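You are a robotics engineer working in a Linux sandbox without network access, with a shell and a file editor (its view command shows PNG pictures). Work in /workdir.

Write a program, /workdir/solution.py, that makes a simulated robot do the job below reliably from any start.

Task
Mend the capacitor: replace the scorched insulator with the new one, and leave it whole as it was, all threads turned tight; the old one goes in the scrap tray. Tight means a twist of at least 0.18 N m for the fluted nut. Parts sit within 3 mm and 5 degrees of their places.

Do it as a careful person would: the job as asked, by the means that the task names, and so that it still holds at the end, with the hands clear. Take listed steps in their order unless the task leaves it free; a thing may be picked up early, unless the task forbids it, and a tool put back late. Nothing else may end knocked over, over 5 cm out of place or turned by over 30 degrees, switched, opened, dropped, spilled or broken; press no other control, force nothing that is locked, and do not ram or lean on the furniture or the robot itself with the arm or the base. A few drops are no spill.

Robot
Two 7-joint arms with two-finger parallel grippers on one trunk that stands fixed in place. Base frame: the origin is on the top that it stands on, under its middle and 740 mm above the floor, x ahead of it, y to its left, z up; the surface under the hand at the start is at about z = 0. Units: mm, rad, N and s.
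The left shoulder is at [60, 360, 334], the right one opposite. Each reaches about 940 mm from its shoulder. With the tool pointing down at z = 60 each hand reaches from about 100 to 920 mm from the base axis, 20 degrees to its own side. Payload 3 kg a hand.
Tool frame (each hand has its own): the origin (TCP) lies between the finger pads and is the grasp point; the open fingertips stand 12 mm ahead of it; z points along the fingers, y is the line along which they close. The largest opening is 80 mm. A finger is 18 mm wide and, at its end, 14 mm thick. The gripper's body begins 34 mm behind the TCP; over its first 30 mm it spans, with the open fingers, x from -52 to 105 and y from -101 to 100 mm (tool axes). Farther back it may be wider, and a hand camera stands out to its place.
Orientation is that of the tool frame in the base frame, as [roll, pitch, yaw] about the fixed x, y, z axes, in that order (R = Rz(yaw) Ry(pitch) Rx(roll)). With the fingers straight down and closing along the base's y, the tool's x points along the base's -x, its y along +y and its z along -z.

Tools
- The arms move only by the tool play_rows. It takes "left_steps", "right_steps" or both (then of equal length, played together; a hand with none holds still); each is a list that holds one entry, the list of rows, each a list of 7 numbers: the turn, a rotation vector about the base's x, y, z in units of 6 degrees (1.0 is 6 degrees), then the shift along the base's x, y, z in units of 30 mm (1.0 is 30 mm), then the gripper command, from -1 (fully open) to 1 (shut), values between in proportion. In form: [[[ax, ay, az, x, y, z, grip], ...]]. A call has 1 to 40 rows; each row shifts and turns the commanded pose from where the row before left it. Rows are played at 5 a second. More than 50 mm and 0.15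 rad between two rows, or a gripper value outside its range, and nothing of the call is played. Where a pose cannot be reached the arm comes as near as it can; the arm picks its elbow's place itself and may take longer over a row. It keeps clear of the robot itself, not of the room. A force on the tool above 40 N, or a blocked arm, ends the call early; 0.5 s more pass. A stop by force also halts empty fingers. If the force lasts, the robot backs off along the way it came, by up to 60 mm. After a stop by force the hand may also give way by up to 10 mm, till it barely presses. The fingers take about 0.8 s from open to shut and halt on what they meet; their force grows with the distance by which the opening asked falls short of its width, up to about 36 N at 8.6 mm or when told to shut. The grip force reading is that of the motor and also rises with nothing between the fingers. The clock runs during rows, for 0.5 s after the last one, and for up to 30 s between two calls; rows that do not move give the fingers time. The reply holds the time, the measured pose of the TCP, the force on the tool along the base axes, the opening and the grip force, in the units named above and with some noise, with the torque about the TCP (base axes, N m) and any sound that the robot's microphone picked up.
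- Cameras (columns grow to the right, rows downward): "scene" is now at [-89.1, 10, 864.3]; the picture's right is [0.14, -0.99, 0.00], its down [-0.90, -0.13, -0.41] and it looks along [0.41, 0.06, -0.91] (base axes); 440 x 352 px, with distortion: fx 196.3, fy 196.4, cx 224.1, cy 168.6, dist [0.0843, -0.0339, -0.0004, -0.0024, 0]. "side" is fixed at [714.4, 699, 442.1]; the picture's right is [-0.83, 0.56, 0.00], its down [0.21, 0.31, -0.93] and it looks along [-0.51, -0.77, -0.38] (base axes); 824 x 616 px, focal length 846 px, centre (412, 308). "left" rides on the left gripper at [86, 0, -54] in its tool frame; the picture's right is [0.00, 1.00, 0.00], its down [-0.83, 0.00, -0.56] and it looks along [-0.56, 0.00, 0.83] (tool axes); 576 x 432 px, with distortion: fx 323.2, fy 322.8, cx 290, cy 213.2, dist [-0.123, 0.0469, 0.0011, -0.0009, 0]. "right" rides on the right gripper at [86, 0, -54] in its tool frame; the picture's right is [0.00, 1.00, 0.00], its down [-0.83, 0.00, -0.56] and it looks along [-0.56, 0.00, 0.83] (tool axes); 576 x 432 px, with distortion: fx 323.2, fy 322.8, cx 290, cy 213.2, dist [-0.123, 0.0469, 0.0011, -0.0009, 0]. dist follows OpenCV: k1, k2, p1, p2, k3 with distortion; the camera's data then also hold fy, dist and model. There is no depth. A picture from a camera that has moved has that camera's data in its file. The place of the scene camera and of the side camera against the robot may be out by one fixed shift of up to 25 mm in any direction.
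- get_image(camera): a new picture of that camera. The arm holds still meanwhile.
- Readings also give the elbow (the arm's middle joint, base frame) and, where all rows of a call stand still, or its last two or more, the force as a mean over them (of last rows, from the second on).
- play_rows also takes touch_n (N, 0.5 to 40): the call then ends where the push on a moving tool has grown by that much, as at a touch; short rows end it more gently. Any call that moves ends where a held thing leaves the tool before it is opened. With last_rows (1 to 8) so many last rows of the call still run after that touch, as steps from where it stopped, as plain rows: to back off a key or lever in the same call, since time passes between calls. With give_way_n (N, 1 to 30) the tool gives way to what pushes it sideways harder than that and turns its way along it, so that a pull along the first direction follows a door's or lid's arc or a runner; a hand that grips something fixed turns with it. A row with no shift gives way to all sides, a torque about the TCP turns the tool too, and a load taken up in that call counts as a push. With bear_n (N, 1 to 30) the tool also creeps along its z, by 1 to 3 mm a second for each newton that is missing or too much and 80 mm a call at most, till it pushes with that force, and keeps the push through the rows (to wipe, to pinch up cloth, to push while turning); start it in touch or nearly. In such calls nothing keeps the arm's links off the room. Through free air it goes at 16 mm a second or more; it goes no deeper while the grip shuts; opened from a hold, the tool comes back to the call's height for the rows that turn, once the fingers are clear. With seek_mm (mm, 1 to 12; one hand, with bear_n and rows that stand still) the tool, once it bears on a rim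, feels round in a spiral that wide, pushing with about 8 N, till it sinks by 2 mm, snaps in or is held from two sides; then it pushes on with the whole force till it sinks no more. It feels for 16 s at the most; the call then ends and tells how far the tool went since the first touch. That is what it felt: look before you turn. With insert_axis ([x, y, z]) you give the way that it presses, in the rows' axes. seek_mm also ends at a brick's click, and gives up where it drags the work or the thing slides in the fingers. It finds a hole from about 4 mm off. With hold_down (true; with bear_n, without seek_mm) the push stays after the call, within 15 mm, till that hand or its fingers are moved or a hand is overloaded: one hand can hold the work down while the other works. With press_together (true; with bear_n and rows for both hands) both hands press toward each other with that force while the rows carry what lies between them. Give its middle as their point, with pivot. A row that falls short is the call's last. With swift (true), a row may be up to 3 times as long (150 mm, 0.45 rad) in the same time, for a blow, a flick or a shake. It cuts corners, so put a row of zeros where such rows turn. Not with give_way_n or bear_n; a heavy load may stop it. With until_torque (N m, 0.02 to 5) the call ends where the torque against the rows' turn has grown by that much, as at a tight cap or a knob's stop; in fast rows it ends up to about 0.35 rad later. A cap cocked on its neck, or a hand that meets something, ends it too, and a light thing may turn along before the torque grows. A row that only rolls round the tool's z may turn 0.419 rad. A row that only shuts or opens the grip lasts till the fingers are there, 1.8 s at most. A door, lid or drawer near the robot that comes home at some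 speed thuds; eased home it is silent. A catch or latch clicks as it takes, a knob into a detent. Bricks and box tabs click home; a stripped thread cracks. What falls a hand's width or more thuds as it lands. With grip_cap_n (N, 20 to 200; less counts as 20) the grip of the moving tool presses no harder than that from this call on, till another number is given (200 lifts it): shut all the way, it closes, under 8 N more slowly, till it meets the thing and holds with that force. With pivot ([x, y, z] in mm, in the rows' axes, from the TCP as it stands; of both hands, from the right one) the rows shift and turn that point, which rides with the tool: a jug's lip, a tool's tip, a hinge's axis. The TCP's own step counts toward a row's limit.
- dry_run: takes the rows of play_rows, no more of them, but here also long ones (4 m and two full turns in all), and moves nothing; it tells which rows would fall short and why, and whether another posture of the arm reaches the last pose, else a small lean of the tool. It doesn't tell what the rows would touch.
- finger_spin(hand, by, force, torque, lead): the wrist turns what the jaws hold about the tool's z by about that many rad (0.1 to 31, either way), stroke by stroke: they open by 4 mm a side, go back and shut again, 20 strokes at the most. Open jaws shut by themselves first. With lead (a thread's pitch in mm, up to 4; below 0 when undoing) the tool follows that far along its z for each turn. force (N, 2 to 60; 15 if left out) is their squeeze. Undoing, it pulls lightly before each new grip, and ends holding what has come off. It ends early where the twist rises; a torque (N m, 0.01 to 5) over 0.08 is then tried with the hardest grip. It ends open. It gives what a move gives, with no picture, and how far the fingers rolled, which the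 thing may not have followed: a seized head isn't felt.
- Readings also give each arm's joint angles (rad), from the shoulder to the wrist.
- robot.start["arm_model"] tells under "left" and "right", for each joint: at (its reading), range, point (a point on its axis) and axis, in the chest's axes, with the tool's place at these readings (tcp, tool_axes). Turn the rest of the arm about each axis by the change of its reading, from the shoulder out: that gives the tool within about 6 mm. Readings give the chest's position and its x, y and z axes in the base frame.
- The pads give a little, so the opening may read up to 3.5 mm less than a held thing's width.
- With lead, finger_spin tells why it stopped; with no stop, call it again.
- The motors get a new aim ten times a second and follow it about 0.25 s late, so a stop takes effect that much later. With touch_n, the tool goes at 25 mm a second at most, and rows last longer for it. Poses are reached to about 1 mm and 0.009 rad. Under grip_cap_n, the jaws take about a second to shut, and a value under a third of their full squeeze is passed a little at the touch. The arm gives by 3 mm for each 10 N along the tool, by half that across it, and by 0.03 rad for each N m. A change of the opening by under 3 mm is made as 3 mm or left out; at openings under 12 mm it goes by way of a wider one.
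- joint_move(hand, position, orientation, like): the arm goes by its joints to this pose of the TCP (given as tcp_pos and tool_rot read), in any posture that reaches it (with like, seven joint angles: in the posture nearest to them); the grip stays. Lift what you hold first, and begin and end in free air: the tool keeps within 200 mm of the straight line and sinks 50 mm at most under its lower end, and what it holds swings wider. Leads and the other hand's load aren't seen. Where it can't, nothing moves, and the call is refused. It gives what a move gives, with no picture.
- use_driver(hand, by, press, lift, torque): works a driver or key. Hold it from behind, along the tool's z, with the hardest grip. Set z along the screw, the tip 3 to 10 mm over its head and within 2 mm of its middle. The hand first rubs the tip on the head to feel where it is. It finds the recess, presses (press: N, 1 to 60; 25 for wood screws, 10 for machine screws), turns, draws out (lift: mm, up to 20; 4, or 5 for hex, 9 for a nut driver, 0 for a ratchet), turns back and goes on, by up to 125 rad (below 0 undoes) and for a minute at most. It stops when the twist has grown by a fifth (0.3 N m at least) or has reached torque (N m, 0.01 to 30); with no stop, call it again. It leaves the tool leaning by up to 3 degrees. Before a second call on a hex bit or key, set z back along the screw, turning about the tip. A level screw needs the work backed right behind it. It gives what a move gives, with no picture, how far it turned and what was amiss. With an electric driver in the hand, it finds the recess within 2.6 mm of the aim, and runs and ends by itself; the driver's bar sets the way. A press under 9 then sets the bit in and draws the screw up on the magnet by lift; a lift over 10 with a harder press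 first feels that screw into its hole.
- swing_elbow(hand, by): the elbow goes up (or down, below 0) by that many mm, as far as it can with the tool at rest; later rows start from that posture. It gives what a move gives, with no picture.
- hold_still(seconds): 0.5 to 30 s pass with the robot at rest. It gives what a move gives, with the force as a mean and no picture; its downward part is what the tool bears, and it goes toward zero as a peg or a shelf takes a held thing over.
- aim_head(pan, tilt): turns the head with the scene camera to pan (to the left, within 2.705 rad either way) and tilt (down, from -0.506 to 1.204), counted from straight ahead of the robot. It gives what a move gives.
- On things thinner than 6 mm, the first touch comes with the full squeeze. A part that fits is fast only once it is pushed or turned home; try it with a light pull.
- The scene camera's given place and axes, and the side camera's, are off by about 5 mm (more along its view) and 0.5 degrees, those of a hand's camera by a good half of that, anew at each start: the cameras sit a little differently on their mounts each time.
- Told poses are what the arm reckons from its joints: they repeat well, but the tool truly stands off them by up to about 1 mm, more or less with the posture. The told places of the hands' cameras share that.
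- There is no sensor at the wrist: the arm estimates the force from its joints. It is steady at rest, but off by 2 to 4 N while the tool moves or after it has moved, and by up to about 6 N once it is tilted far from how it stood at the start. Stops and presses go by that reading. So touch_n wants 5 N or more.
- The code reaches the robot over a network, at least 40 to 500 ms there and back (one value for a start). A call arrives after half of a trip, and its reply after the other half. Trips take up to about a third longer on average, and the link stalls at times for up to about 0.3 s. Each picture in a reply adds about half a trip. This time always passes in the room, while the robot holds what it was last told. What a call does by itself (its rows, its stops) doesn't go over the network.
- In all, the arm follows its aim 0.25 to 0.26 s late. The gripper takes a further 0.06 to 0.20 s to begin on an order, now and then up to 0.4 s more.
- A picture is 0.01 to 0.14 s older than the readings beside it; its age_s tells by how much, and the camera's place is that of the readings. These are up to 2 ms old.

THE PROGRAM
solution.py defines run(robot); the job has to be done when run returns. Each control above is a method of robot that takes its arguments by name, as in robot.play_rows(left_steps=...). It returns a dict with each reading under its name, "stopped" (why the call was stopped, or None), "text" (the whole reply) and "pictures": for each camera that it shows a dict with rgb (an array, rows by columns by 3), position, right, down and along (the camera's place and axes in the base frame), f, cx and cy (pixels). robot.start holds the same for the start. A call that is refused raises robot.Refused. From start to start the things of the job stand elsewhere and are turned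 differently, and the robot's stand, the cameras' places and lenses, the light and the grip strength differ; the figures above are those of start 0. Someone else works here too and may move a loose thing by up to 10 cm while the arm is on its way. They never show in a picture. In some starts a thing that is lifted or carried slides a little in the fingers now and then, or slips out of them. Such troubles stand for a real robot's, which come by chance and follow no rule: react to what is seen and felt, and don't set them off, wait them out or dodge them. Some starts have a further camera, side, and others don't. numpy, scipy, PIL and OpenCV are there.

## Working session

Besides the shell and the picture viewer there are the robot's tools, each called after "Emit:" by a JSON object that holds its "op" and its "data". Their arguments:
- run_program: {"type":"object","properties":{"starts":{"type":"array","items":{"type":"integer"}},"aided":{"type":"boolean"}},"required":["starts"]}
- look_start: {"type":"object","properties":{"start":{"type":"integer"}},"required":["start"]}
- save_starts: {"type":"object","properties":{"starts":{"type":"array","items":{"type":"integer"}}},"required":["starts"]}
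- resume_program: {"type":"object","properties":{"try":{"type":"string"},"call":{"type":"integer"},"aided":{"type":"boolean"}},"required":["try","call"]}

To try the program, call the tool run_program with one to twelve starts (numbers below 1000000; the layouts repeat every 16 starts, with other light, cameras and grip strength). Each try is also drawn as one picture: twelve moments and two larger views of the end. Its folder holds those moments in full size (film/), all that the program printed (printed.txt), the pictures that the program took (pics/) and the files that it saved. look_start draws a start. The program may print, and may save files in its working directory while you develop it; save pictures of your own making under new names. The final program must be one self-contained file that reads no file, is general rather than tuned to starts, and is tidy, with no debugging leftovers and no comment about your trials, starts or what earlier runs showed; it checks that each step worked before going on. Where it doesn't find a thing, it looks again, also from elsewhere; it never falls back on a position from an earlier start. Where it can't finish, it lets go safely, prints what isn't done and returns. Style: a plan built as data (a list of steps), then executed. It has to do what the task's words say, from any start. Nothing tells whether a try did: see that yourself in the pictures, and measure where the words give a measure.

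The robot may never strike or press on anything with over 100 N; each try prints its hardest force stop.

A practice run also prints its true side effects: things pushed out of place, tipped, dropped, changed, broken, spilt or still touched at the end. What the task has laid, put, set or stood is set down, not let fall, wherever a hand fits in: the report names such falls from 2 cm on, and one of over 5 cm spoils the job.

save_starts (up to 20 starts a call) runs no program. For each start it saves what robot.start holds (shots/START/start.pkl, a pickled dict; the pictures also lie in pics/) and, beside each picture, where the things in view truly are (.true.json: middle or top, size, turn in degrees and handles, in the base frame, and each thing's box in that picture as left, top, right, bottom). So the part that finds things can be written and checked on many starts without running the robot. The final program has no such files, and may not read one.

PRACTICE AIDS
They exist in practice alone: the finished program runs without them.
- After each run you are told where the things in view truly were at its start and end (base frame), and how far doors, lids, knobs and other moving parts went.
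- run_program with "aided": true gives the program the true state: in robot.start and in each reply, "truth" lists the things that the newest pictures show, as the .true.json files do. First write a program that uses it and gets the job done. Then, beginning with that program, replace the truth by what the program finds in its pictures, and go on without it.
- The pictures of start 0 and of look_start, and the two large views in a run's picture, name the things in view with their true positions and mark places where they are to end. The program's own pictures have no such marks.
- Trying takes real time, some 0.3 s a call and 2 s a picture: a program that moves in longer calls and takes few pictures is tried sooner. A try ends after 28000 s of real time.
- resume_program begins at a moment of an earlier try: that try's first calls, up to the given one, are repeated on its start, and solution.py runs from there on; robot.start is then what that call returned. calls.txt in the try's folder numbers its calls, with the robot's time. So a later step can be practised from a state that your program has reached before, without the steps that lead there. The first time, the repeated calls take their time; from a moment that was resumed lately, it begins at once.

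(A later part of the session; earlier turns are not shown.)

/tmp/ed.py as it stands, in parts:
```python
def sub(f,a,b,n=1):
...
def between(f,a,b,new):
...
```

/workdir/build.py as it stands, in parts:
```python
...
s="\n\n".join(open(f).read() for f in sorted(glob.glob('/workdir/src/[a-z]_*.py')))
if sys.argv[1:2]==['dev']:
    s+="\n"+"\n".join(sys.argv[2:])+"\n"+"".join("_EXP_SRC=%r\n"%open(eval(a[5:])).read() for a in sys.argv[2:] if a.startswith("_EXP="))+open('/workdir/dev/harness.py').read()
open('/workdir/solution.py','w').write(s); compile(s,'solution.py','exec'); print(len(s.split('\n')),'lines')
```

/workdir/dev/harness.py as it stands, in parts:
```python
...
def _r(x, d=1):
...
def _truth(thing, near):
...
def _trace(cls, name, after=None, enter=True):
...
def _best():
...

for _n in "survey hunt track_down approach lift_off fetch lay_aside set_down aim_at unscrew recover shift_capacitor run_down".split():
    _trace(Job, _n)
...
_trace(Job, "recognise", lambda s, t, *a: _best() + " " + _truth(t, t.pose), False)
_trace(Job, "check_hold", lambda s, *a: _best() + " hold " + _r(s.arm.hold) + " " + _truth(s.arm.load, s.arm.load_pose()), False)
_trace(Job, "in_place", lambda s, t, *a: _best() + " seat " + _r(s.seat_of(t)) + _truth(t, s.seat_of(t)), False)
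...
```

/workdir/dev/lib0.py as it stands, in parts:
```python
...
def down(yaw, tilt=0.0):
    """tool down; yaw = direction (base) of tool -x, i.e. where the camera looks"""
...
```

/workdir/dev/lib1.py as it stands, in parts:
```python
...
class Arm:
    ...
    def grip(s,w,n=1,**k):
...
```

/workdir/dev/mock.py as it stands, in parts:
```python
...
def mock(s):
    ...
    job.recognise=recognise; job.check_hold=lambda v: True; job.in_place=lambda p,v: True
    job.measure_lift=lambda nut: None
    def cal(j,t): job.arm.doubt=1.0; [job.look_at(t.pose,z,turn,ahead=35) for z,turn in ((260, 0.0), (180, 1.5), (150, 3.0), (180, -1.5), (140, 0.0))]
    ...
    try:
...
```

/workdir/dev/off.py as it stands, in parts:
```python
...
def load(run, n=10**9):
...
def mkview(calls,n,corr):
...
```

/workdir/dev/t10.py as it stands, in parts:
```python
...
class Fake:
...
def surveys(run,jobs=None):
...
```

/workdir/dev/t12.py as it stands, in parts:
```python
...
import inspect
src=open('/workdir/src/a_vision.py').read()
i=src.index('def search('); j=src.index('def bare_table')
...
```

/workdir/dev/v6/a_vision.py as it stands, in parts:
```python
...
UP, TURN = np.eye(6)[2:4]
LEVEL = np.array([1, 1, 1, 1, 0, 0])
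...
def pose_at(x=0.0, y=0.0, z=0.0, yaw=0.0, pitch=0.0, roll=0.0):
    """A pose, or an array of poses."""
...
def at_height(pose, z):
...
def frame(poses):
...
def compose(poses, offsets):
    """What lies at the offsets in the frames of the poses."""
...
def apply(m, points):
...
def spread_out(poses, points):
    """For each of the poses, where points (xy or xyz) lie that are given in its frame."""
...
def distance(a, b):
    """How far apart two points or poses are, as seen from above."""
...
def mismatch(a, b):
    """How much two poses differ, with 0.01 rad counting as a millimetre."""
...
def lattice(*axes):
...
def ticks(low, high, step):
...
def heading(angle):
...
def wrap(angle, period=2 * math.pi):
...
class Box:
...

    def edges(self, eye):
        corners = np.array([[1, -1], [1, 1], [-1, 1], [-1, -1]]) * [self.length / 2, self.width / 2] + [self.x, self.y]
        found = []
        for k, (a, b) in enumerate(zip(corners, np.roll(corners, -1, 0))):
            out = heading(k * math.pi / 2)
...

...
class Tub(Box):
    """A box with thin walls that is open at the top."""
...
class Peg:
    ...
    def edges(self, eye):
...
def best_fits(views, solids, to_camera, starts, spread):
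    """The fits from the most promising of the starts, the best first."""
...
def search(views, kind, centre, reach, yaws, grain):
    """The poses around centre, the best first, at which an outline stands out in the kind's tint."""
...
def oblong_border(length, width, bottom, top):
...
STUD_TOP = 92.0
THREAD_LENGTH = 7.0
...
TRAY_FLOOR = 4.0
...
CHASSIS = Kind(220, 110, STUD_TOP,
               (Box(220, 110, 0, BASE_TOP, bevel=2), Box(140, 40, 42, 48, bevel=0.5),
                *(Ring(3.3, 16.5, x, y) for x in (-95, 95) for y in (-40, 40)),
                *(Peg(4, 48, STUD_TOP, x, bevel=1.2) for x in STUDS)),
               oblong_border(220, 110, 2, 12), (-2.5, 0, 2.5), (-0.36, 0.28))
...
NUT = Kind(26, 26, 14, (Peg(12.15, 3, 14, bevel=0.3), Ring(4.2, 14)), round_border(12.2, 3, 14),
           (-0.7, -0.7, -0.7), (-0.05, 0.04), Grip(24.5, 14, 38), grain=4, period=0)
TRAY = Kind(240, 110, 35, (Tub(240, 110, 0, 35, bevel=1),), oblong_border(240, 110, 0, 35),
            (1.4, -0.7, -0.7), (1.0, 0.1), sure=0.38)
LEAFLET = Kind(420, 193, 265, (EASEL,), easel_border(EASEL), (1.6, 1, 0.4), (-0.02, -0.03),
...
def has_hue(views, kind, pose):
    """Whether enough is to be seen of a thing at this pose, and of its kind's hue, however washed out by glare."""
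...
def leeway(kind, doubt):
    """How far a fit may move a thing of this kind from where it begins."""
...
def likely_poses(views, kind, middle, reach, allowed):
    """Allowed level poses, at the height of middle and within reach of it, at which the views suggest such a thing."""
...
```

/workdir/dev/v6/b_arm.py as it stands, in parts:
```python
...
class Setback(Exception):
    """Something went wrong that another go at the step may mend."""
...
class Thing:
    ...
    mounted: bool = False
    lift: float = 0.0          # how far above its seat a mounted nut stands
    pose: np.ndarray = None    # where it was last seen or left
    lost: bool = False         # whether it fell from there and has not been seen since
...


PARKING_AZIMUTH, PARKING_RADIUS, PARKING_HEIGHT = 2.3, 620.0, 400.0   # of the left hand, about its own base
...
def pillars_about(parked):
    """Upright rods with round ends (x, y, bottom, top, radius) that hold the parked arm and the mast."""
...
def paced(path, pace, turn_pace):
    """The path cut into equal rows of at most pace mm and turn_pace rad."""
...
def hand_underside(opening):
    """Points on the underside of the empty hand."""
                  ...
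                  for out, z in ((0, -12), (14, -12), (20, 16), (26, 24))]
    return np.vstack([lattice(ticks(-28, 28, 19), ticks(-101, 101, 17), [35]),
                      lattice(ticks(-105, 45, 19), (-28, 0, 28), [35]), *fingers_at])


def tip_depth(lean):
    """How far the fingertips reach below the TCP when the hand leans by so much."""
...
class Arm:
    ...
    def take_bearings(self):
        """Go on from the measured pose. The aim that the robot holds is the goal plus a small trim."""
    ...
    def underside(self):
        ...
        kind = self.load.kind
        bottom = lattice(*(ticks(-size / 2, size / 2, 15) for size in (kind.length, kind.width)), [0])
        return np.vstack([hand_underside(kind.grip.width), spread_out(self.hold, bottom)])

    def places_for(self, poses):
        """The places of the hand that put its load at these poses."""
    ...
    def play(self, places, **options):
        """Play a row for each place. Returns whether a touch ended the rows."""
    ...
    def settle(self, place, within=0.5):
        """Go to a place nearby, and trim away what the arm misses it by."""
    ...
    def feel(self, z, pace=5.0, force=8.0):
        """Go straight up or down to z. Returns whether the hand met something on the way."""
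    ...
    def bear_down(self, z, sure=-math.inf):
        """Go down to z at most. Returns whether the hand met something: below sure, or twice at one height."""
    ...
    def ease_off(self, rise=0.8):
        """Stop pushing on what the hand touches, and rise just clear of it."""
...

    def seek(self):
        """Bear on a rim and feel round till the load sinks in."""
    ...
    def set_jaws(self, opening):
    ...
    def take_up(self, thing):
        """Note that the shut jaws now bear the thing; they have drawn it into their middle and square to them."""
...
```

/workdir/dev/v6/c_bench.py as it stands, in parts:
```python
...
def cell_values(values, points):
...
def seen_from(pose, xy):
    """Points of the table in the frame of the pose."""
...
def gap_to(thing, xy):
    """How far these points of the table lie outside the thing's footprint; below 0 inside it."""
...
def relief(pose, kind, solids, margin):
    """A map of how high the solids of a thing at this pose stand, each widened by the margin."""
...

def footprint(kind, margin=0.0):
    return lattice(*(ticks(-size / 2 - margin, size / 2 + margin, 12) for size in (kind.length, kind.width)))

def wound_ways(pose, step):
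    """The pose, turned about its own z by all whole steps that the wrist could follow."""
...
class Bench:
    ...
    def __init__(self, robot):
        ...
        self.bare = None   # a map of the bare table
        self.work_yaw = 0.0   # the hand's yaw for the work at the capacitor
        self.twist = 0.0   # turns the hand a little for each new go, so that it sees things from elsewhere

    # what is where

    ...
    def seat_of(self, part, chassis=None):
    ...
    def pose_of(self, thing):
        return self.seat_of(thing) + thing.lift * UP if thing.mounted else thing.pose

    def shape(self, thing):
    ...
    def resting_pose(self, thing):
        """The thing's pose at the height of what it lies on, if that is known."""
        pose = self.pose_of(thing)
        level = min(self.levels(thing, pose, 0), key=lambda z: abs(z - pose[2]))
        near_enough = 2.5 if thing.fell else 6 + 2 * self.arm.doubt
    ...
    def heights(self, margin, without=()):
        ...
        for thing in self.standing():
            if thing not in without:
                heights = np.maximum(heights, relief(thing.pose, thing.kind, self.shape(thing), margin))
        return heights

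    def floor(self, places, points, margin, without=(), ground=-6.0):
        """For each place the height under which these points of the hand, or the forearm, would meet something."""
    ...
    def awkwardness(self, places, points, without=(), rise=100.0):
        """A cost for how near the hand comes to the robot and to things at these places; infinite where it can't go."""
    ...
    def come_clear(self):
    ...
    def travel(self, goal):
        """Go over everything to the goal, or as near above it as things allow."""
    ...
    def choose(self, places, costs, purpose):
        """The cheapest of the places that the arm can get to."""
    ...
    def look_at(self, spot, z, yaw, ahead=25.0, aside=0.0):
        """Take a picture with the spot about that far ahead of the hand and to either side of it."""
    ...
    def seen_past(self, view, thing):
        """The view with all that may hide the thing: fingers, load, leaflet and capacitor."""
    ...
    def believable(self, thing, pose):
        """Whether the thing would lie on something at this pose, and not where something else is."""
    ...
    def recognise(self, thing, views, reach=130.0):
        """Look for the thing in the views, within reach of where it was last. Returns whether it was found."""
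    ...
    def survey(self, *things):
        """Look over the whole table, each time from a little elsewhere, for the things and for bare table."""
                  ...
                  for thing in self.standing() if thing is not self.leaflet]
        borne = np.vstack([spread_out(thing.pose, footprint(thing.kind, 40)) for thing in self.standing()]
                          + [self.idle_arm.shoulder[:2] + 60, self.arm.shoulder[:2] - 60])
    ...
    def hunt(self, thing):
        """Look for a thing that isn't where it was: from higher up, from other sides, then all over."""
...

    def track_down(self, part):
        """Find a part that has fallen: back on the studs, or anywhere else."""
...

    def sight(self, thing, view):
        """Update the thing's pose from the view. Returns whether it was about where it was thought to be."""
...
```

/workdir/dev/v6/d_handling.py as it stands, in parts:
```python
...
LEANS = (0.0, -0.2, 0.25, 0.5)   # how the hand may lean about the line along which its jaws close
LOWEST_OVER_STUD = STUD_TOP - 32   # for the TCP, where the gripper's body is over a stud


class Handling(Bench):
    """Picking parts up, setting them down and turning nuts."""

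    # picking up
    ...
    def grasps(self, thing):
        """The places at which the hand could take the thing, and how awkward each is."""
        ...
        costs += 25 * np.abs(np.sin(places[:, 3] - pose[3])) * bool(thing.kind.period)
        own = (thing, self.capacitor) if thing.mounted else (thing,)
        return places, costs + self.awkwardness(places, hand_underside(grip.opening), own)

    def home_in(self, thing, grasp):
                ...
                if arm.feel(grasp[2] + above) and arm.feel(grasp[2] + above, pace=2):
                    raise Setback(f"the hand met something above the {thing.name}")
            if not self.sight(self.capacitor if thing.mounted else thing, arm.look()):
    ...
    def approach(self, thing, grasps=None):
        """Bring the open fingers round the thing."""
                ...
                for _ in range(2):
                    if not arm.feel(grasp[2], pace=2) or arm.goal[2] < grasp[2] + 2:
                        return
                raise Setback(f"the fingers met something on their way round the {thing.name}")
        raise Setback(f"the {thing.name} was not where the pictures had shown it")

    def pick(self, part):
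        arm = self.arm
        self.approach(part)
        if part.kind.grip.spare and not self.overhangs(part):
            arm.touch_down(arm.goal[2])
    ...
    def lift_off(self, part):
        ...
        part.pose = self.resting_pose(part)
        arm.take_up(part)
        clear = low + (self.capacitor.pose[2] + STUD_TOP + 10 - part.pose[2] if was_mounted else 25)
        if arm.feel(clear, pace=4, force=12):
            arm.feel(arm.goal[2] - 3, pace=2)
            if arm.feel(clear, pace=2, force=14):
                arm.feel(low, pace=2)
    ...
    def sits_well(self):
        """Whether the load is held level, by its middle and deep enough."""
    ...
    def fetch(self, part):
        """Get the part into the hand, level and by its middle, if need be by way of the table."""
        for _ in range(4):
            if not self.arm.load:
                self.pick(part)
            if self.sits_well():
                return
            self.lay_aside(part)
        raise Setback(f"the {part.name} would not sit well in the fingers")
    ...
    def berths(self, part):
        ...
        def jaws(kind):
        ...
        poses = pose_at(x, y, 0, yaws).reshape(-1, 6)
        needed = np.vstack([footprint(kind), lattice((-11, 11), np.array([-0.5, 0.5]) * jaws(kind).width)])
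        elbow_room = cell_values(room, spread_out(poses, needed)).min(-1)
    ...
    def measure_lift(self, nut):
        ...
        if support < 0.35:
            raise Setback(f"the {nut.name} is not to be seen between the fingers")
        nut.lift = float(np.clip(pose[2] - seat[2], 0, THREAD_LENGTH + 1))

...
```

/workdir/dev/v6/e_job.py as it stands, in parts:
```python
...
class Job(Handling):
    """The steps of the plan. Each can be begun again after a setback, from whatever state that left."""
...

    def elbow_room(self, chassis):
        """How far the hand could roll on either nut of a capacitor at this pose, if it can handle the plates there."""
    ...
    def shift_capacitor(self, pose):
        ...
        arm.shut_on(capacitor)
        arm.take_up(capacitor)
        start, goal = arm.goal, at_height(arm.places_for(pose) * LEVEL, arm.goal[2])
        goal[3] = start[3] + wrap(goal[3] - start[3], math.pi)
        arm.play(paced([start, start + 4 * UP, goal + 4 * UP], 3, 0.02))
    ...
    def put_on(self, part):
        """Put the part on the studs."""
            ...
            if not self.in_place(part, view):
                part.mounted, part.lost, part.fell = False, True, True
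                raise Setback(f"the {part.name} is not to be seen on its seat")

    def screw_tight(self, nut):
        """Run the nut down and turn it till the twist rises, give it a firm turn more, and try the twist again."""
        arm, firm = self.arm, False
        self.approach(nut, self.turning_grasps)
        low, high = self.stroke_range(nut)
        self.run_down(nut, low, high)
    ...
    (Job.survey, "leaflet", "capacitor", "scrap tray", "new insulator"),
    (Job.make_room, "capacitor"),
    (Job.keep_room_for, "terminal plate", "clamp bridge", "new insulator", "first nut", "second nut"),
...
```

```bash
cd /workdir; cat > dev/p1.py <<'EOF'
exec(open('/workdir/dev/ed.py').read())
# ---- vision
sub('a_vision.py','''(Tub(240, 110, 0, 35, bevel=1),), oblong_border(240, 110, 0, 35),
            (1.4, -0.7, -0.7), (1.0, 0.1), sure=0.38)''','''(Tub(238, 108, 0, 35, bevel=1),), oblong_border(240, 110, 0, 35),
            (1.4, -0.7, -0.7), (1.0, 0.1), sure=0.5)''')
# ---- arm
sub('b_arm.py','''    lift: float = 0.0          # how far above its seat a mounted nut stands
''','''    lift: float = 0.0          # how far above its seat it stands on the studs
    tilt: float = 0.0          # the pitch at which it has jammed on them
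''')
sub('b_arm.py','''    return np.vstack([lattice(ticks(-28, 28, 19), ticks(-101, 101, 17), [35]),
                      lattice(ticks(-105, 45, 19), (-28, 0, 28), [35]), *fingers_at])
''','''    return np.vstack([lattice(ticks(-32, 32, 11), ticks(-101, 101, 12), [33]),
                      lattice(ticks(-105, 53, 11), ticks(-30, 30, 12), [41]), *fingers_at])


def footprint(kind, margin=0.0):
    """Points on the underside of a thing."""
    return lattice(*(ticks(-size / 2 - margin, size / 2 + margin, 12) for size in (kind.length, kind.width)), [0])
''')
sub('b_arm.py','''        bottom = lattice(*(ticks(-size / 2, size / 2, 15) for size in (kind.length, kind.width)), [0])
        return np.vstack([hand_underside(kind.grip.width), spread_out(self.hold, bottom)])
''','''        return np.vstack([hand_underside(kind.grip.width), spread_out(self.hold, footprint(kind))])
''')
sub('b_arm.py','''    def seek(self):''','''    def push(self, shift):
        """Push level by the shift, or till that takes force, and draw back a little."""
        if self.play(paced([self.goal, self.goal + shift], 4, 1), touch_n=15):
            self.take_bearings()
        self.play([self.goal - 4 * shift / np.linalg.norm(shift)])

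    def seek(self):''')
# ---- bench
between('c_bench.py','def footprint(kind','def wound_ways','')
sub('c_bench.py','''        self.work_yaw = 0.0   # the hand's yaw for the work at the capacitor
        self.twist = 0.0   # turns the hand a little for each new go, so that it sees things from elsewhere
''','''        self.work_yaw = 0.0   # the hand's yaw for the work at the capacitor
        self.twist = 0.0   # turns the hand a little for each new go, so that it sees things from elsewhere
        self.dead_ends = []   # grasps that the fingers have just failed to get to
''')
sub('c_bench.py','''        return self.seat_of(thing) + thing.lift * UP if thing.mounted else thing.pose
''','''        return self.seat_of(thing) + pose_at(z=thing.lift, pitch=thing.tilt) if thing.mounted else thing.pose
''')
sub('c_bench.py','''        """The thing's pose at the height of what it lies on, if that is known."""
        pose = self.pose_of(thing)
''','''        """The thing's pose at the height of what it lies on, if that is known, or of a plate's lower long edge."""
        pose = self.pose_of(thing)
        if thing.seat and thing.kind.grip.play:
            pose = (pose - abs(math.sin(pose[5])) * thing.kind.width / 2 * UP) * [1, 1, 1, 1, 1, 0]
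''')
sub('c_bench.py','''            if thing not in without:
                heights = np.maximum(heights, relief(thing.pose, thing.kind, self.shape(thing), margin))
        return heights
''','''            if all(thing.name != other.name for other in without):
                heights = np.maximum(heights, relief(thing.pose, thing.kind, self.shape(thing), margin))
        return heights

    def doubtful(self, points):
        """Which of the points lie low over a spot that is neither bare table nor taken by a known thing."""
        return cell_values(~self.bare & np.isinf(self.heights(4)), points) & (points[..., 2] < 10)
''')
sub('c_bench.py','''spread_out(thing.pose, footprint(thing.kind, 40)) for thing''','''spread_out(thing.pose, footprint(thing.kind, 40)[:, :2]) for thing''')
between('c_bench.py','    def track_down(self, part):','    def sight(self','''    def fallen_pose(self, part, views):
        """The pose of a part that may lie at any height and slant round about where it was last; None if unseen."""
        kind, middle, views = part.kind, part.pose * LEVEL, [self.seen_past(view, part) for view in views]
        slants = pose_at(0, 0, 0, 0, *lattice((-0.15, 0, 0.15), (-0.3, 0, 0.3)).T) if kind.period else np.zeros((1, 6))
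        searches, starts = [(kind, 0), (kind, 14), (kind, 28)], []
        if gap_to(self.tray, middle) < 100:
            searches.append((replace(kind, tint=np.negative(TRAY.tint)), TRAY_FLOOR))
        if gap_to(self.capacitor, middle) < 100:
            searches += [(kind, 50), (kind, 70), (kind, 90)]
            starts = [self.seat_of(part) + slant + lift * UP for lift in (0, 6, 12, 18) for slant in slants
                      if not slant[5]]
        for looks, level in searches:
            starts += likely_poses(views, looks, at_height(middle, level), 170, partial(self.believable, part))
        spread = leeway(kind, 1.0) + 4 * UP + slants[-1] / 3
        fits = best_fits(views, kind.solids, on_table, starts, spread)
        starts = [pose * LEVEL + slant + rise * UP for _, pose in fits[:3] for slant in slants for rise in (0, 6)]
        fits += best_fits(views, kind.solids, on_table, starts, spread)
        for support, pose in sorted(fits, key=lambda found: -found[0]):
            heights = spread_out(pose, footprint(kind))[:, 2]
            if support > kind.sure and heights.min() > -5 and self.believable(part, pose) and has_hue(views, kind, pose):
                return pose if np.ptp(heights) > 4 else pose * LEVEL
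        return None

    def track_down(self, part):
        """Find a part that has fallen: back on the studs, or anywhere else."""
        dropped_at, yaw, pose = part.pose, self.arm.goal[3] + self.twist, None
        for widely in (False, True):
            if widely:
                self.survey(part)
            views = [self.look_at(part.pose, 220, yaw + turn, ahead=45) for turn in (0.0, 2.1, -2.1)]
            if gap_to(self.capacitor, part.pose) < 100:
                self.recognise(self.capacitor, views)
            pose = self.fallen_pose(part, views)
            part.pose, part.lost = dropped_at if pose is None else pose, pose is None
            if not part.lost:
                return self.note_if_mounted(part)
        raise Setback(f"the {part.name} has fallen and is not to be seen")

    def note_if_mounted(self, part):
        """Note whether a part that has fallen is on the studs, and how. A nut may even be in its thread."""
        seat, is_nut = self.seat_of(part), part.kind is NUT
        turn = wrap(part.pose[3] - seat[3], math.pi) * (not is_nut)
        lift, pitch = part.pose[2] - seat[2], part.pose[4] * math.cos(part.pose[3] - seat[3])
        if distance(part.pose, seat) < 3.5 and abs(turn) < 0.06 and -4 < lift < STUD_TOP - seat[2] - 2:
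            part.mounted, part.lift, part.tilt = True, max(lift, 0.0), pitch
            part.fell = not is_nut or lift > THREAD_LENGTH - 2

    def miss(self, part):
        """Note that a part is not on its seat after all."""
        part.pose, part.mounted, part.lost, part.fell = self.seat_of(part), False, True, True
        raise Setback(f"the {part.name} is not to be seen on its seat")

''')
# ---- handling
sub('d_handling.py','''        own = (thing, self.capacitor) if thing.mounted else (thing,)
''','''        costs += TOO_AWKWARD * self.doubtful(spread_out(places, fingertips(grip.opening))).any(-1)
        costs += TOO_AWKWARD * sum(mismatch(places, place) < 35 for place in self.dead_ends)
        own = (thing, self.capacitor) if thing.mounted else (thing,)
''')
sub('b_arm.py','''def tip_depth(lean):''','''def fingertips(opening):
    return lattice((-9, 9), (-opening / 2 - 7, opening / 2 + 7), [-12])


def tip_depth(lean):''')
sub('d_handling.py','''where the gripper's body is over a stud
''','''where the gripper's body is over a stud
TOO_AWKWARD = 200.0   # the cost of a grasp from which the part is better pushed elsewhere first
''')
sub('d_handling.py','''                    raise Setback(f"the hand met something above the {thing.name}")''','''                    self.dead_ends.append(grasp)
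                    raise Setback(f"the hand met something above the {thing.name}")''')
sub('d_handling.py','''                    if not arm.feel(grasp[2], pace=2) or arm.goal[2] < grasp[2] + 2:
                        return
''','''                    if not arm.feel(grasp[2], pace=2) or arm.goal[2] < grasp[2] + 2:
                        return self.dead_ends.clear()
                self.dead_ends.append(grasp)
''')
sub('d_handling.py','''    def pick(self, part):
        arm = self.arm
        self.approach(part)
''','''    def slides(self, part):
        """Shifts that nothing bars for a part on the table, and how awkward it is to get it there and take it."""
        pose, heights = part.pose, self.heights(2, [part])
        underside = spread_out(pose, footprint(part.kind, -5))
        for angle in pose[3] + np.arange(0, 6.2, math.pi / (2 if part.kind.period else 6)):
            shifts = pose_at(*np.outer(heading(angle), np.arange(5, 205, 5)))
            swept = underside + shifts[:, None, :3]
            under = cell_values(heights, swept).max(1)
            toil = np.cumsum(1 + 20 * self.doubtful(swept).mean(1))
            for k in np.flatnonzero(np.maximum.accumulate(under) < underside[:, 2].max() + 6)[3::4]:
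                there = pose + shifts[k] if under[k] > 0 else at_height(pose * LEVEL + shifts[k], 0.0)
                cost = self.grasps(replace(part, pose=there))[1].min()
                yield shifts[k], cost + toil[k]
                if cost < 20:
                    break

    def push_places(self, part, shift):
        """The places from which the shut fingers could push the part by the shift, and how awkward each is."""
        way = pose_at(*part.pose[:2], 0, math.atan2(shift[1], shift[0]))
        underside = spread_out(part.pose, footprint(part.kind))
        ahead = seen_from(way, underside)[:, 0]
        edge = underside[ahead < ahead.min() + 3, 2].mean() + part.kind.solids[0].top
        aside, turn, lean = lattice((-12, 0, 12) if part.kind.period else [0], np.arange(-6, 7) * math.pi / 2, LEANS).T
        places = compose(way, pose_at(ahead.min() - 22, aside, 0, turn, lean))
        paths = np.linspace(places, places + 1.1 * shift, 12, axis=1)
        places[:, 2] = self.floor(paths, hand_underside(0), 4, [part], ground=0).max(1)
        costs = 2 * np.abs(aside) + 100 * np.abs(lean) + 3 * places[:, 2]
        costs += 100 * self.doubtful(spread_out(places, fingertips(0))).any(-1)
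        costs += sum(self.awkwardness(end, hand_underside(0), [part]) for end in (places, places + shift)) / 2
        return places, np.where(places[:, 2] - tip_depth(lean) < edge - 2.5, costs, np.inf)

    def nudge(self, part):
        """Push a part that is hard to take toward where that is easier. Returns False if there is no call for it."""
        arm, present = self.arm, self.grasps(part)[1].min()
        if present < TOO_AWKWARD or part.mounted or spread_out(part.pose, footprint(part.kind))[:, 2].min() > 18:
            return False
        options = [(cost + self.push_places(part, shift)[1].min() / 2, shift) for shift, cost in self.slides(part)
                   if cost < present]
        cost, shift = min(options, key=lambda option: option[0], default=(math.inf, None))
        if not cost < present:
            return False
        place = self.choose(*self.push_places(part, shift), f"push the {part.name} free")
        self.come_clear()
        arm.set_jaws(0.0)
        self.travel(place + 30 * UP)
        arm.settle(place + 25 * UP)
        if arm.bear_down(place[2] - 1):
            arm.ease_off()
        shift = shift * min(1 + 10 / np.linalg.norm(shift), 110 / np.linalg.norm(shift))
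        start = arm.goal
        part.lost = part.fell = True
        arm.push(shift)
        part.pose = part.pose + (arm.goal - start) * [1, 1, 0, 0, 0, 0]
        self.come_clear()
        arm.set_jaws(80.0)
        self.track_down(part)
        return True

    def pick(self, part):
        arm = self.arm
        for _ in range(4):
            if not self.nudge(part):
                break
        self.approach(part)
''')
sub('d_handling.py','''        arm.take_up(part)
        clear =''','''        arm.take_up(part)
        if was_mounted and part.tilt:
            arm.play(paced([arm.goal, arm.places_for(compose(arm.goal, arm.hold) * LEVEL)], 2, 0.02))
        part.tilt = 0.0
        clear =''')
sub('d_handling.py','''            if not self.arm.load:
                self.pick(part)
            if self.sits_well():
''','''            aslant = False
            if not self.arm.load:
                self.pick(part)
                aslant = self.lay_aslant
            if self.sits_well() and not aslant:
''') if 0 else None
sub('d_handling.py','''        for _ in range(4):
            if not self.arm.load:
                self.pick(part)
            if self.sits_well():
''','''        for _ in range(4):
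            lay_aslant = abs(self.pose_of(part)[5]) > 0.1 and part.fell
            if not self.arm.load:
                self.pick(part)
            if self.sits_well() and not lay_aslant:
''')
sub('d_handling.py','''        needed = np.vstack([footprint(kind), lattice((-11, 11), np.array([-0.5, 0.5]) * jaws(kind).width)])''',
'''        needed = np.vstack([footprint(kind), lattice((-11, 11), np.array([-0.5, 0.5]) * jaws(kind).width, [0])])''')
sub('d_handling.py','''        for _ in range(4):
            if self.sight(thing, self.look_at(thing.pose, 150,''','''        for _ in range(4):
            if not np.isfinite(options()[1]).any():
                self.hunt(thing)
            if self.sight(thing, self.look_at(thing.pose, 150,''')
sub('d_handling.py','''            raise Setback(f"the {nut.name} is not to be seen between the fingers")
''','''            self.miss(nut)
''')
# ---- job
sub('e_job.py','''        arm.take_up(capacitor)
''','''        arm.take_up(capacitor)
        self.bare |= np.isfinite(relief(capacitor.pose, CHASSIS, CHASSIS.solids, 10))
''')
sub('e_job.py','''                part.mounted, part.lost, part.fell = False, True, True
                raise Setback(f"the {part.name} is not to be seen on its seat")
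''','''                self.miss(part)
''')
sub('e_job.py','''        arm, firm = self.arm, False
''','''        arm, firm = self.arm, False
        self.put_on(nut)
''')
sub('e_job.py','''    def elbow_room(self, chassis):''','''    def look_closely(self, thing):
        """Measure a thing's pose from nearby, from two sides."""
        yaw = self.arm.goal[3] + self.twist
        if not self.recognise(thing, [self.look_at(thing.pose, 230, yaw + turn, ahead=45) for turn in (0.0, 1.5)]):
            self.hunt(thing)

    def elbow_room(self, chassis):''')
sub('e_job.py','''    (Job.make_room, "capacitor"),''','''    (Job.look_closely, "scrap tray"),
    (Job.make_room, "capacitor"),''')
EOF
python3 dev/p1.py && python3 build.py && awk 'length>120' solution.py
cat > dev/t23.py <<'EOF'
"""Fits of fallen parts on the recorded track_down pictures."""
exec(open('/workdir/dev/t10.py').read().split("if __name__")[0])
NM={"capacitor":"capacitor chassis","first nut":"fluted nut","second nut":"fluted nut"}
def cases(run):
    log=open(f'/workdir/runs/{run}/log.txt',errors='ignore').read(); L=log.split('\n')
    if 'track_down(' not in log: return
    corr=[float(v) for v in re.search(r'\n *(\d+) .*-> None [\d.]+\[([^\]]*)\].* cam ',log).group(2).split()][-6:]
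    calls=load(run); seen=set()
    for i,l in enumerate(L):
        if 'track_down(' not in l: continue
        name=l.split('track_down(')[1][:-1]; n0=int(l.split()[0])
        ns=[n for n in range(n0+1,min(n0+40,len(calls))) if calls[n][0]=='get_image'][:3]
        job=Job(Fake(calls[0])); job.arm.doubt=1.0; last={}
        for n in range(1,ns[-1]+1):
            if calls[n][0]=='get_image':
                for t in calls[n][2].get('truth') or []:
                    if 'centre' in t: last[t['name']]=t
        T=[t for n in ns for t in calls[n][2].get('truth') or [] if 'centre' in t]
        tp=lambda t,k: pose_at(*t['centre'][:2],t['centre'][2]-k.height/2,math.radians(t['yaw']))
        cap=[x for x in L[:i+14] if 'recognise(capacitor' in x and 'True' in x][-1]
        job.capacitor.pose=pose_at(*[float(v) for v in re.search(r'\[([^\]]*)\]',cap.split('True')[1]).group(1).split()[:4]])
        part=job.things[name]
        for q in job.things.values():
            if q is job.capacitor: continue
            c=[t for t in T+[last.get(NM.get(q.name,q.name))] if t and t['name']==NM.get(q.name,q.name)]
            q.mounted=bool(q.seat) and q is not part and any(np.linalg.norm(tp(t,q.kind)[:3]-job.seat_of(q)[:3])<4 for t in c)
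            if c and not q.mounted and q.kind is not NUT: q.pose=tp(c[0],q.kind)
        if job.tray.pose is None: job.tray.pose=pose_at(900,900)
        r=next(c[2] for c in calls[n0:0:-1] if isinstance(c[2],dict) and 'right_tcp_pos' in c[2])
        part.pose=pose_at(*r['right_tcp_pos']); part.lost=part.fell=True
        c=[t for t in T if t['name']==NM.get(name,name)]
        t=min(c,key=lambda t:np.hypot(*(np.array(t['centre'][:2])-part.pose[:2]))+100*(part.kind is NUT and t['centre'][2]==76)) if c else None
        if (name,str(t and t['centre'])) in seen: continue
        seen.add((name,str(t and t['centre'])))
        yield run,n0,job,part,[mkview(calls,n,corr) for n in ns],t
def one(run):
    o=[]
    for run,n0,job,part,views,t in cases(run):
        t0=time.time(); p=job.fallen_pose(part,views)
        if p is None: o.append('%s %d %s NONE true %s'%(run,n0,part.name,t and (t['centre'],t.get('tilt')))); continue
        part.pose=p; job.note_if_mounted(part); m=frame(p); c=apply(m,[0,0,part.kind.height/2])
        e=c-t['centre'] if t else np.zeros(3); tilt=math.degrees(math.acos(m[2,2])); tt=min(t['tilt'],180-t['tilt']) if t else -1
        bad=np.abs(e).max()>2.2 or abs(tilt-tt)>3
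        o.append('%s %d %s z%.0f e%s tilt %.0f/%s %s%s %.0fs'%(run[1:3]+run[9:],n0,part.name[:9],c[2],np.round(e,1),tilt,t and t['tilt'],'M'*part.mounted,' BAD'*int(bad),time.time()-t0) if bad or tt>2 or part.mounted else '.')
    return o
if __name__=='__main__':
    from multiprocessing import Pool
    runs=sys.argv[1:] or [p.split('/')[-2] for p in sorted(glob.glob('/workdir/runs/02[789]*/calls.pkl'))]
    with Pool(2) as P: R=sum(P.map(one,runs,1),[])
    print('\n'.join(r for r in R if r!='.')); print(R.count('.'),'plain ok')
EOF
OMP_NUM_THREADS=1 python3 dev/t23.py 2>&1 | tail -40
```

```text
1923 lines
            if support > kind.sure and heights.min() > -5 and self.believable(part, pose) and has_hue(views, kind, pose):
275 212 second nu z15 e[ 103.1 -185.7    8.3] tilt 0/0  BAD 2s
2818 359 new insul z12 e[0.4 1.1 0.2] tilt 8/9  3s
2818 414 new insul z14 e[ 0.4  0.5 -0.4] tilt 14/14  2s
2820 230 clamp bri z64 e[-0.8 -0.3  0.2] tilt 0/0 M 7s
2932 207 second nu z8 e[ -65.8 -123.6  -75.3] tilt 0/0  BAD 2s
2932 329 terminal  z27 e[ 0.1 -0.2  0.2] tilt 7/7  6s
2932 432 new insul z11 e[ 0.4 -0.7 -0.2] tilt 19/19  3s
2933 430 first nut z7 e[ -92.5 -110.2   -0.1] tilt 0/0  BAD 2s
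2933 462 first nut z7 e[-49.2 -90.1   0.3] tilt 0/180  BAD 2s
2936 131 first nut z84 e[-0.1 -0.3  0.6] tilt 0/0 M 2s
2937 214 second nu z8 e[  17.9 -142.1  -13.3] tilt 0/0  BAD 1s
2939 256 clamp bri z64 e[0.1 0.  0.2] tilt 0/0 M 8s
2941 313 scorched  z18 e[-34.6  15.8  -9.4] tilt 11/102  BAD 3s
2942 152 first nut z84 e[0.6 0.1 1. ] tilt 0/0 M 2s
2942 347 scorched  z11 e[-0.1  0.5 -0.5] tilt 14/166  5s
2946 255 clamp bri z64 e[-0.1  0.1  0.2] tilt 0/0 M 7s
029_start46 289 clamp bridge NONE true ([279.0, 183.0, 14.0], 90)
21 plain ok
```

```bash
cd /workdir; cat > dev/p2.py <<'EOF'
exec(open('/workdir/dev/ed.py').read())
sub('a_vision.py','''    def edges(self, eye):
        corners = np.array([[1, -1]''','''    def edges(self, eye):
        if eye[2] < self.bottom:
            return replace(self, bottom=-self.top, top=-self.bottom).edges(eye * [1, 1, -1]) * np.tile([1, 1, -1], 2)
        corners = np.array([[1, -1]''')
sub('c_bench.py','''        fits += best_fits(views, kind.solids, on_table, starts, spread)
        for support, pose in sorted(fits, key=lambda found: -found[0]):
            heights = spread_out(pose, footprint(kind))[:, 2]
            if support > kind.sure and heights.min() > -5 and self.believable(part, pose) and has_hue(views, kind, pose):
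''','''        fits += best_fits(views, kind.solids, on_table, starts, spread)
        if kind.grip.play:
            on_edge = pose_at(0, ticks(-kind.width, kind.width, 5), kind.width / 2, 0, 0, math.pi / 2)
            starts = [start for _, pose in fits[:3] for start in compose(at_height(pose * LEVEL, 0.0), on_edge)]
            fits += best_fits(views, kind.solids, on_table, starts, spread)
        for support, pose in sorted(fits, key=lambda found: -found[0]):
            heights = spread_out(pose, footprint(kind))[:, 2]
            if (support > kind.sure and heights.min() > -5 and self.believable(part, pose)
                    and has_hue(views, kind, pose)):
''')
sub('dev/t23.py','''        if (name,str(''','''        for q in job.things.values():
            if q.kind is NUT and part.kind is NUT and q is not part and not q.mounted:
                c=[u for u in T if u['name']=='fluted nut' and u['centre']!=t['centre'] and u['centre'][2]<30]
                if c: q.pose=tp(c[0],NUT)
        if (name,str(''')
sub('dev/t23.py',"tt=min(t['tilt'],180-t['tilt']) if t else -1","tt=min(t['tilt'],180-t['tilt']) if t else -1; tilt=min(tilt,180-tilt)")
EOF
python3 dev/p2.py; OMP_NUM_THREADS=1 python3 dev/t23.py 2>&1 | tail -40
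```

```text
275 212 second nu z15 e[ 103.1 -185.7    8.3] tilt 0/0  BAD 1s
2818 359 new insul z12 e[0.4 1.1 0.2] tilt 8/9  4s
2818 414 new insul z14 e[ 0.4  0.5 -0.4] tilt 14/14  3s
2820 230 clamp bri z64 e[-0.8 -0.3  0.2] tilt 0/0 M 7s
2932 207 second nu z84 e[-0.2 -0.1  0.7] tilt 0/0 M 1s
2932 329 terminal  z27 e[ 0.1 -0.2  0.2] tilt 7/7  6s
2932 432 new insul z11 e[ 0.4 -0.7 -0.2] tilt 19/19  3s
2936 131 first nut z84 e[-0.1 -0.3  0.6] tilt 0/0 M 1s
2939 256 clamp bri z64 e[0.1 0.  0.2] tilt 0/0 M 7s
2941 313 scorched  z18 e[-34.6  15.8  -9.4] tilt 11/102  BAD 3s
2942 152 first nut z84 e[0.6 0.1 1. ] tilt 0/0 M 2s
2942 347 scorched  z11 e[-0.1  0.5 -0.5] tilt 14/166  5s
2946 255 clamp bri z64 e[-0.1  0.1  0.2] tilt 0/0 M 7s
2946 289 clamp bri z14 e[ 0.3 -0.6  0.1] tilt 89/90  6s
24 plain ok
```

```bash
cd /workdir; cat > dev/t24.py <<'EOF'
exec(open('/workdir/dev/t23.py').read().split("def one(run)")[0])
ims=[]
for r,n in (('027_start5',212),('029_start41',313)):
    for run,n0,job,part,views,t in cases(r):
        if n0!=n: continue
        print(part.pose,t['centre'],t['yaw'])
        F=[]; f0=best_fits
        def best_fits(*a):
            o=f0(*a); F.append([(round(s,2),np.round(p,1).tolist()) for s,p in o[:2]]); return o
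        job.fallen_pose(part,views); best_fits=f0
        for x in F: print('  ',x)
        ims.append(np.hstack([cv2.resize(v.rgb[...,::-1],None,fx=.62,fy=.62,interpolation=cv2.INTER_AREA) for v in views]))
cv2.imwrite('/workdir/dev/o.png',np.vstack(ims))
EOF
python3 dev/t24.py
```

```text
[ 44.2 135.5 107.1   0.    0.    0. ] [58.0, 139.0, 7.0] -19.0
   [(0.96, [160.4, -43.3, 11.2, 0.0, 0.0, 0.0]), (0.86, [57.7, 139.3, 1.2, 0.0, 0.0, 0.0])]
   [(0.97, [161.1, -46.7, 8.3, 0.0, 0.0, 0.0]), (0.86, [57.7, 139.3, 1.2, 0.0, 0.0, 0.0])]
[ 287.5 -121.4  174.3    0.     0.     0. ] [341.0, -133.0, 27.0] -101.0
   [(0.49, [305.5, -117.3, 10.8, 1.4, -0.0, 0.1]), (0.43, [306.6, -100.6, 0.2, 1.4, -0.0, 0.0])]
   [(0.67, [304.6, -116.1, 3.1, 1.4, 0.0, -0.1]), (0.61, [305.0, -115.8, 4.8, 1.4, 0.1, 0.0])]
   [(0.55, [324.9, -119.1, 26.7, 1.4, -0.0, 1.5]), (0.54, [324.9, -119.1, 29.0, 1.4, -0.0, 1.5])]
```

View /workdir/dev/o.png

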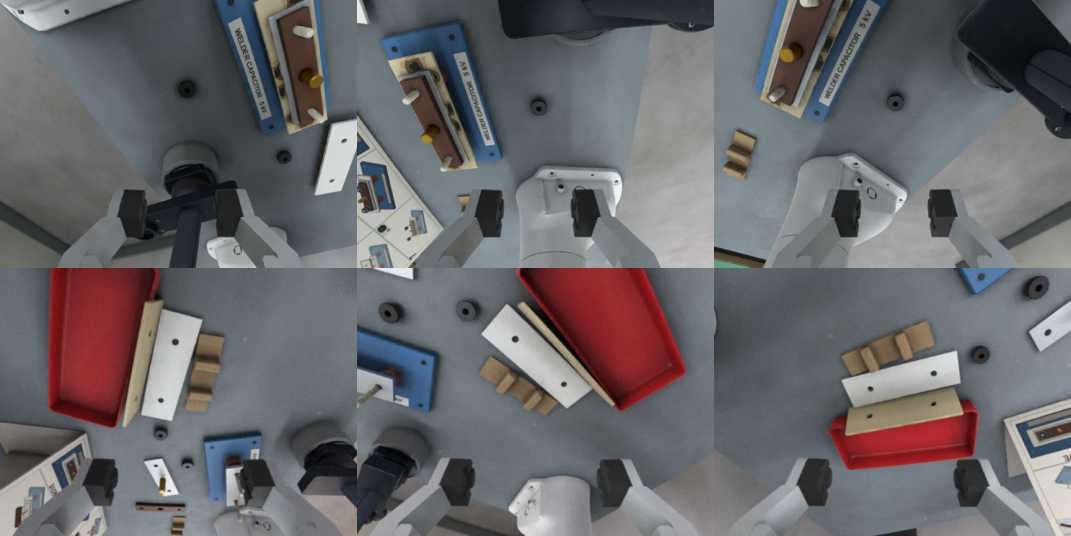

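```bash
cd /workdir; cat > dev/p3.py <<'EOF'
exec(open('/workdir/dev/ed.py').read())
sub('c_bench.py','''        for support, pose in sorted(fits, key=lambda found: -found[0]):
            heights =''','''        for support, pose in sorted(fits, key=lambda found: distance(found[1], middle) / 1000 - found[0]):
            heights =''')
sub('c_bench.py','''            on_edge = pose_at(0, ticks(-kind.width, kind.width, 5), kind.width / 2, 0, 0, math.pi / 2)
            starts = [start for _, pose in fits[:3] for start in compose(at_height(pose * LEVEL, 0.0), on_edge)]
''','''            upended = pose_at(0, ticks(-kind.width, kind.width, 5), kind.width / 2, 0, 0, math.pi / 2)
            starts = [start for _, pose in fits[:3] for start in compose(at_height(pose * LEVEL, 0.0), upended)]
''')
sub('d_handling.py','''

class Handling(Bench):''','''

def on_edge(thing):
    return not thing.mounted and abs(math.sin(thing.pose[5])) > 0.6


class Handling(Bench):''')
sub('d_handling.py','''        costs += TOO_AWKWARD * self.doubtful(''','''        costs += math.inf if on_edge(thing) else 0.0
        costs += TOO_AWKWARD * self.doubtful(''')
sub('d_handling.py','''        for angle in pose[3] + np.arange(0, 6.2, math.pi / (2 if part.kind.period else 6)):
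''','''        for angle in pose[3] + np.arange(-math.pi / 2, 4.7, math.pi / (1 if on_edge(part) else 2 if part.kind.period else 6)):
''') if 0 else None
sub('d_handling.py','''        for angle in pose[3] + np.arange(0, 6.2, math.pi / (2 if part.kind.period else 6)):
''','''        ways = 2 if on_edge(part) else 4 if part.kind.period else 12
        for angle in pose[3] + math.pi / 2 + np.arange(ways) * 2 * math.pi / ways:
''')
sub('d_handling.py','''4, [part], ground=0).max(1)''','''4, [part], ground=(edge - 5) * on_edge(part)).max(1)''')
sub('d_handling.py','''how awkward each is."""
        way = pose_at(''','''how awkward each is.

        A part that stands on its edge is pushed high up, so that it lies down.
        """
        way = pose_at(''')
sub('dev/harness.py','"survey hunt track_down approach','"survey hunt track_down nudge approach')
sub('dev/harness.py','''_trace(Job, "check_hold"''','''_trace(Job, "fallen_pose", lambda s, t, *a: _best(), False)
_trace(Job, "note_if_mounted", lambda s, t: "mounted %s fell %s " % (t.mounted, t.fell) + _truth(t, t.pose), False)
_trace(Arm, "push", lambda s, *a: "at %s F %s" % (_r(s.place), s.reading[s.side + "_ft_force"]), False)
_trace(Job, "check_hold"''')
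sub('dev/mock.py','''    job.measure_lift=''','''    job.look_closely=lambda t: None
    job.measure_lift=''')
EOF
python3 dev/p3.py; python3 build.py; awk 'length>120' solution.py; OMP_NUM_THREADS=1 timeout 560 python3 dev/mock.py
```

```text
1939 lines
0 ok calls 530 rows 2217 minclear 22 cpu 15
1 ok calls 529 rows 2225 minclear 21 cpu 15
2 ok calls 530 rows 2198 minclear 7 cpu 15
3 ok calls 568 rows 2351 minclear 14 cpu 17
4 ok calls 530 rows 2251 minclear 15 cpu 15
5 ok calls 529 rows 2298 minclear 19 cpu 15
6 ok calls 569 rows 2378 minclear 11 cpu 20
7 ok calls 570 rows 2335 minclear 14 cpu 18
8 ok calls 555 rows 2336 minclear 15 cpu 16
9 ok calls 548 rows 2277 minclear 13 cpu 17
10 ok calls 567 rows 2327 minclear 3 cpu 19
11 ok calls 548 rows 2308 minclear 9 cpu 17
12 ok calls 568 rows 2357 minclear 10 cpu 17
13 ok calls 529 rows 2260 minclear 24 cpu 14
14 ok calls 548 rows 2293 minclear 7 cpu 15
15 ok calls 568 rows 2357 minclear 8 cpu 18
```

```bash
cd /workdir; cat > dev/t25.py <<'EOF'
"""Grasp and nudge plans for the recorded fallen parts."""
exec(open('/workdir/dev/t23.py').read().split("def one(run)")[0])
def f(p): return '[%.0f %.0f %.0f %.2f l%.2f]'%tuple(p[:5])
def one(run):
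    o=[]; s=int(run.split('start')[1])%16
    if 'track_down(' not in open(f'/workdir/runs/{run}/log.txt',errors='ignore').read(): return o
    surveys(run); bare=pickle.load(open(f'/workdir/dev/bench{s}.pkl','rb'))['bare']
    for run,n0,job,part,views,t in cases(run):
        p=job.fallen_pose(part,views)
        if p is None: continue
        part.pose=p; part.lost=False; job.note_if_mounted(part); job.bare=bare|np.isfinite(relief(job.capacitor.pose,CHASSIS,CHASSIS.solids,10))
        job.idle_arm.reading=dict(job.idle_arm.reading,**{'left_joint angles':[job.idle_arm.sense*PARKING_AZIMUTH,0,0,0,0,0,0]}); job.arm.pillars=pillars_about(job.idle_arm)
        t0=time.time(); pl,c=job.grasps(part); line='%s %d %s %s grasp %.0f %s'%(run[1:3]+run[9:],n0,part.name[:9],f(p),c.min(),f(pl[c.argmin()]))
        if c.min()>=TOO_AWKWARD:
            ops=[]
            for sh,cost in job.slides(part):
                if cost<c.min():
                    pp,pc=job.push_places(part,sh); ops.append((cost+pc.min()/2,cost,sh,pp[pc.argmin()]))
            ops.sort(key=lambda x:x[0]); line+=' | %d ops '%len(ops)+(' %.0f/%.0f shift %s at %s'%(ops[0][0],ops[0][1],np.round(ops[0][2][:2]),f(ops[0][3])) if ops else '')+' %.0fs'%(time.time()-t0)
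        if c.min()>50: o.append(line)
    return o
from multiprocessing import Pool
runs=sys.argv[1:] or [p.split('/')[-2] for p in sorted(glob.glob('/workdir/runs/02[89]*/calls.pkl'))]
with Pool(2) as P: print('\n'.join(sum(P.map(one,runs,1),[])))
EOF
OMP_NUM_THREADS=1 python3 dev/t25.py 2>&1 | tail -30
```

```text
2818 414 new insul [251 95 11 -0.35 l-0.06] grasp inf [306 75 20 -9.77 l0.06] | 9 ops  88/35 shift [-151.   54.] at [350 46 27 1.22 l-0.00] 3s
2932 432 new insul [245 113 8 -1.08 l-0.00] grasp inf [274 60 12 -10.50 l0.00] | 6 ops  240/179 shift [-76. 141.] at [287 10 20 0.49 l-0.00] 3s
2933 430 first nut [280 114 0 0.00 l0.00] grasp 80 [280 114 14 2.00 l-0.00]
2933 462 first nut [237 94 -1 0.00 l0.00] grasp 120 [237 94 16 1.95 l-0.20]
2933 491 first nut [241 93 -2 0.00 l0.00] grasp 80 [241 93 14 1.90 l-0.00]
2934 239 clamp bri [215 70 1 -0.44 l-0.00] grasp inf [256 51 14 -9.86 l-0.00] | 12 ops  74/12 shift [-25. -54.] at [220 108 14 1.13 l-0.20] 3s
2935 355 new insul [108 106 -0 -1.47 l0.00] grasp inf [114 46 12 -10.89 l-0.00] | 5 ops  inf/418 shift [  13. -119.] at [84 214 22 -10.89 l-0.00] 2s
2936 168 first nut [337 93 15 0.00 l0.00] grasp 180 [337 93 31 -0.80 l0.50]
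2937 214 second nu [148 99 14 0.00 l0.00] grasp inf [148 99 28 -8.00 l-0.00] | 34 ops  inf/134 shift [  0. 120.] at [148 64 65 -7.85 l-0.00] 10s
2939 568 scorched  [359 54 4 -1.49 l-0.00] grasp inf [365 -6 16 -10.91 l-0.00] | 2 ops  inf/284 shift [20.  2.] at [312 37 48 -9.34 l-0.00] 1s
2939 607 new insul [391 -156 0 -0.96 l0.00] grasp 220 [391 -156 12 -0.96 l-0.00] | 6 ops  160/137 shift [-49. -34.] at [432 -128 12 0.61 l-0.00] 2s
2940 132 first nut [245 65 14 0.00 l0.00] grasp inf [245 65 28 -8.00 l-0.00] | 26 ops  inf/244 shift [-10.  17.] at [265 31 71 -7.33 l-0.00] 6s
2941 313 scorched  [306 -117 15 1.39 l-0.17] grasp 547 [297 -167 17 1.39 l0.08] | 22 ops  79/17 shift [39. -7.] at [258 -108 25 -0.18 l0.50] 7s
2942 347 scorched  [331 193 8 1.49 l0.02] grasp inf [336 252 11 -7.94 l-0.02] | 5 ops  90/52 shift [ 13. 159.] at [322 83 12 3.06 l-0.00] 2s
2945 241 clamp bri [419 66 1 -1.06 l-0.00] grasp inf [440 26 14 -10.49 l-0.00] | 6 ops  inf/129 shift [-17. -10.] at [444 94 69 -12.06 l-0.00] 2s
2946 289 clamp bri [277 187 14 0.50 l0.00] grasp inf [317 208 14 -8.93 l-0.00] | 3 ops  inf/323 shift [ 19. -35.] at [256 201 51 -10.50 l-0.00] 1s
```

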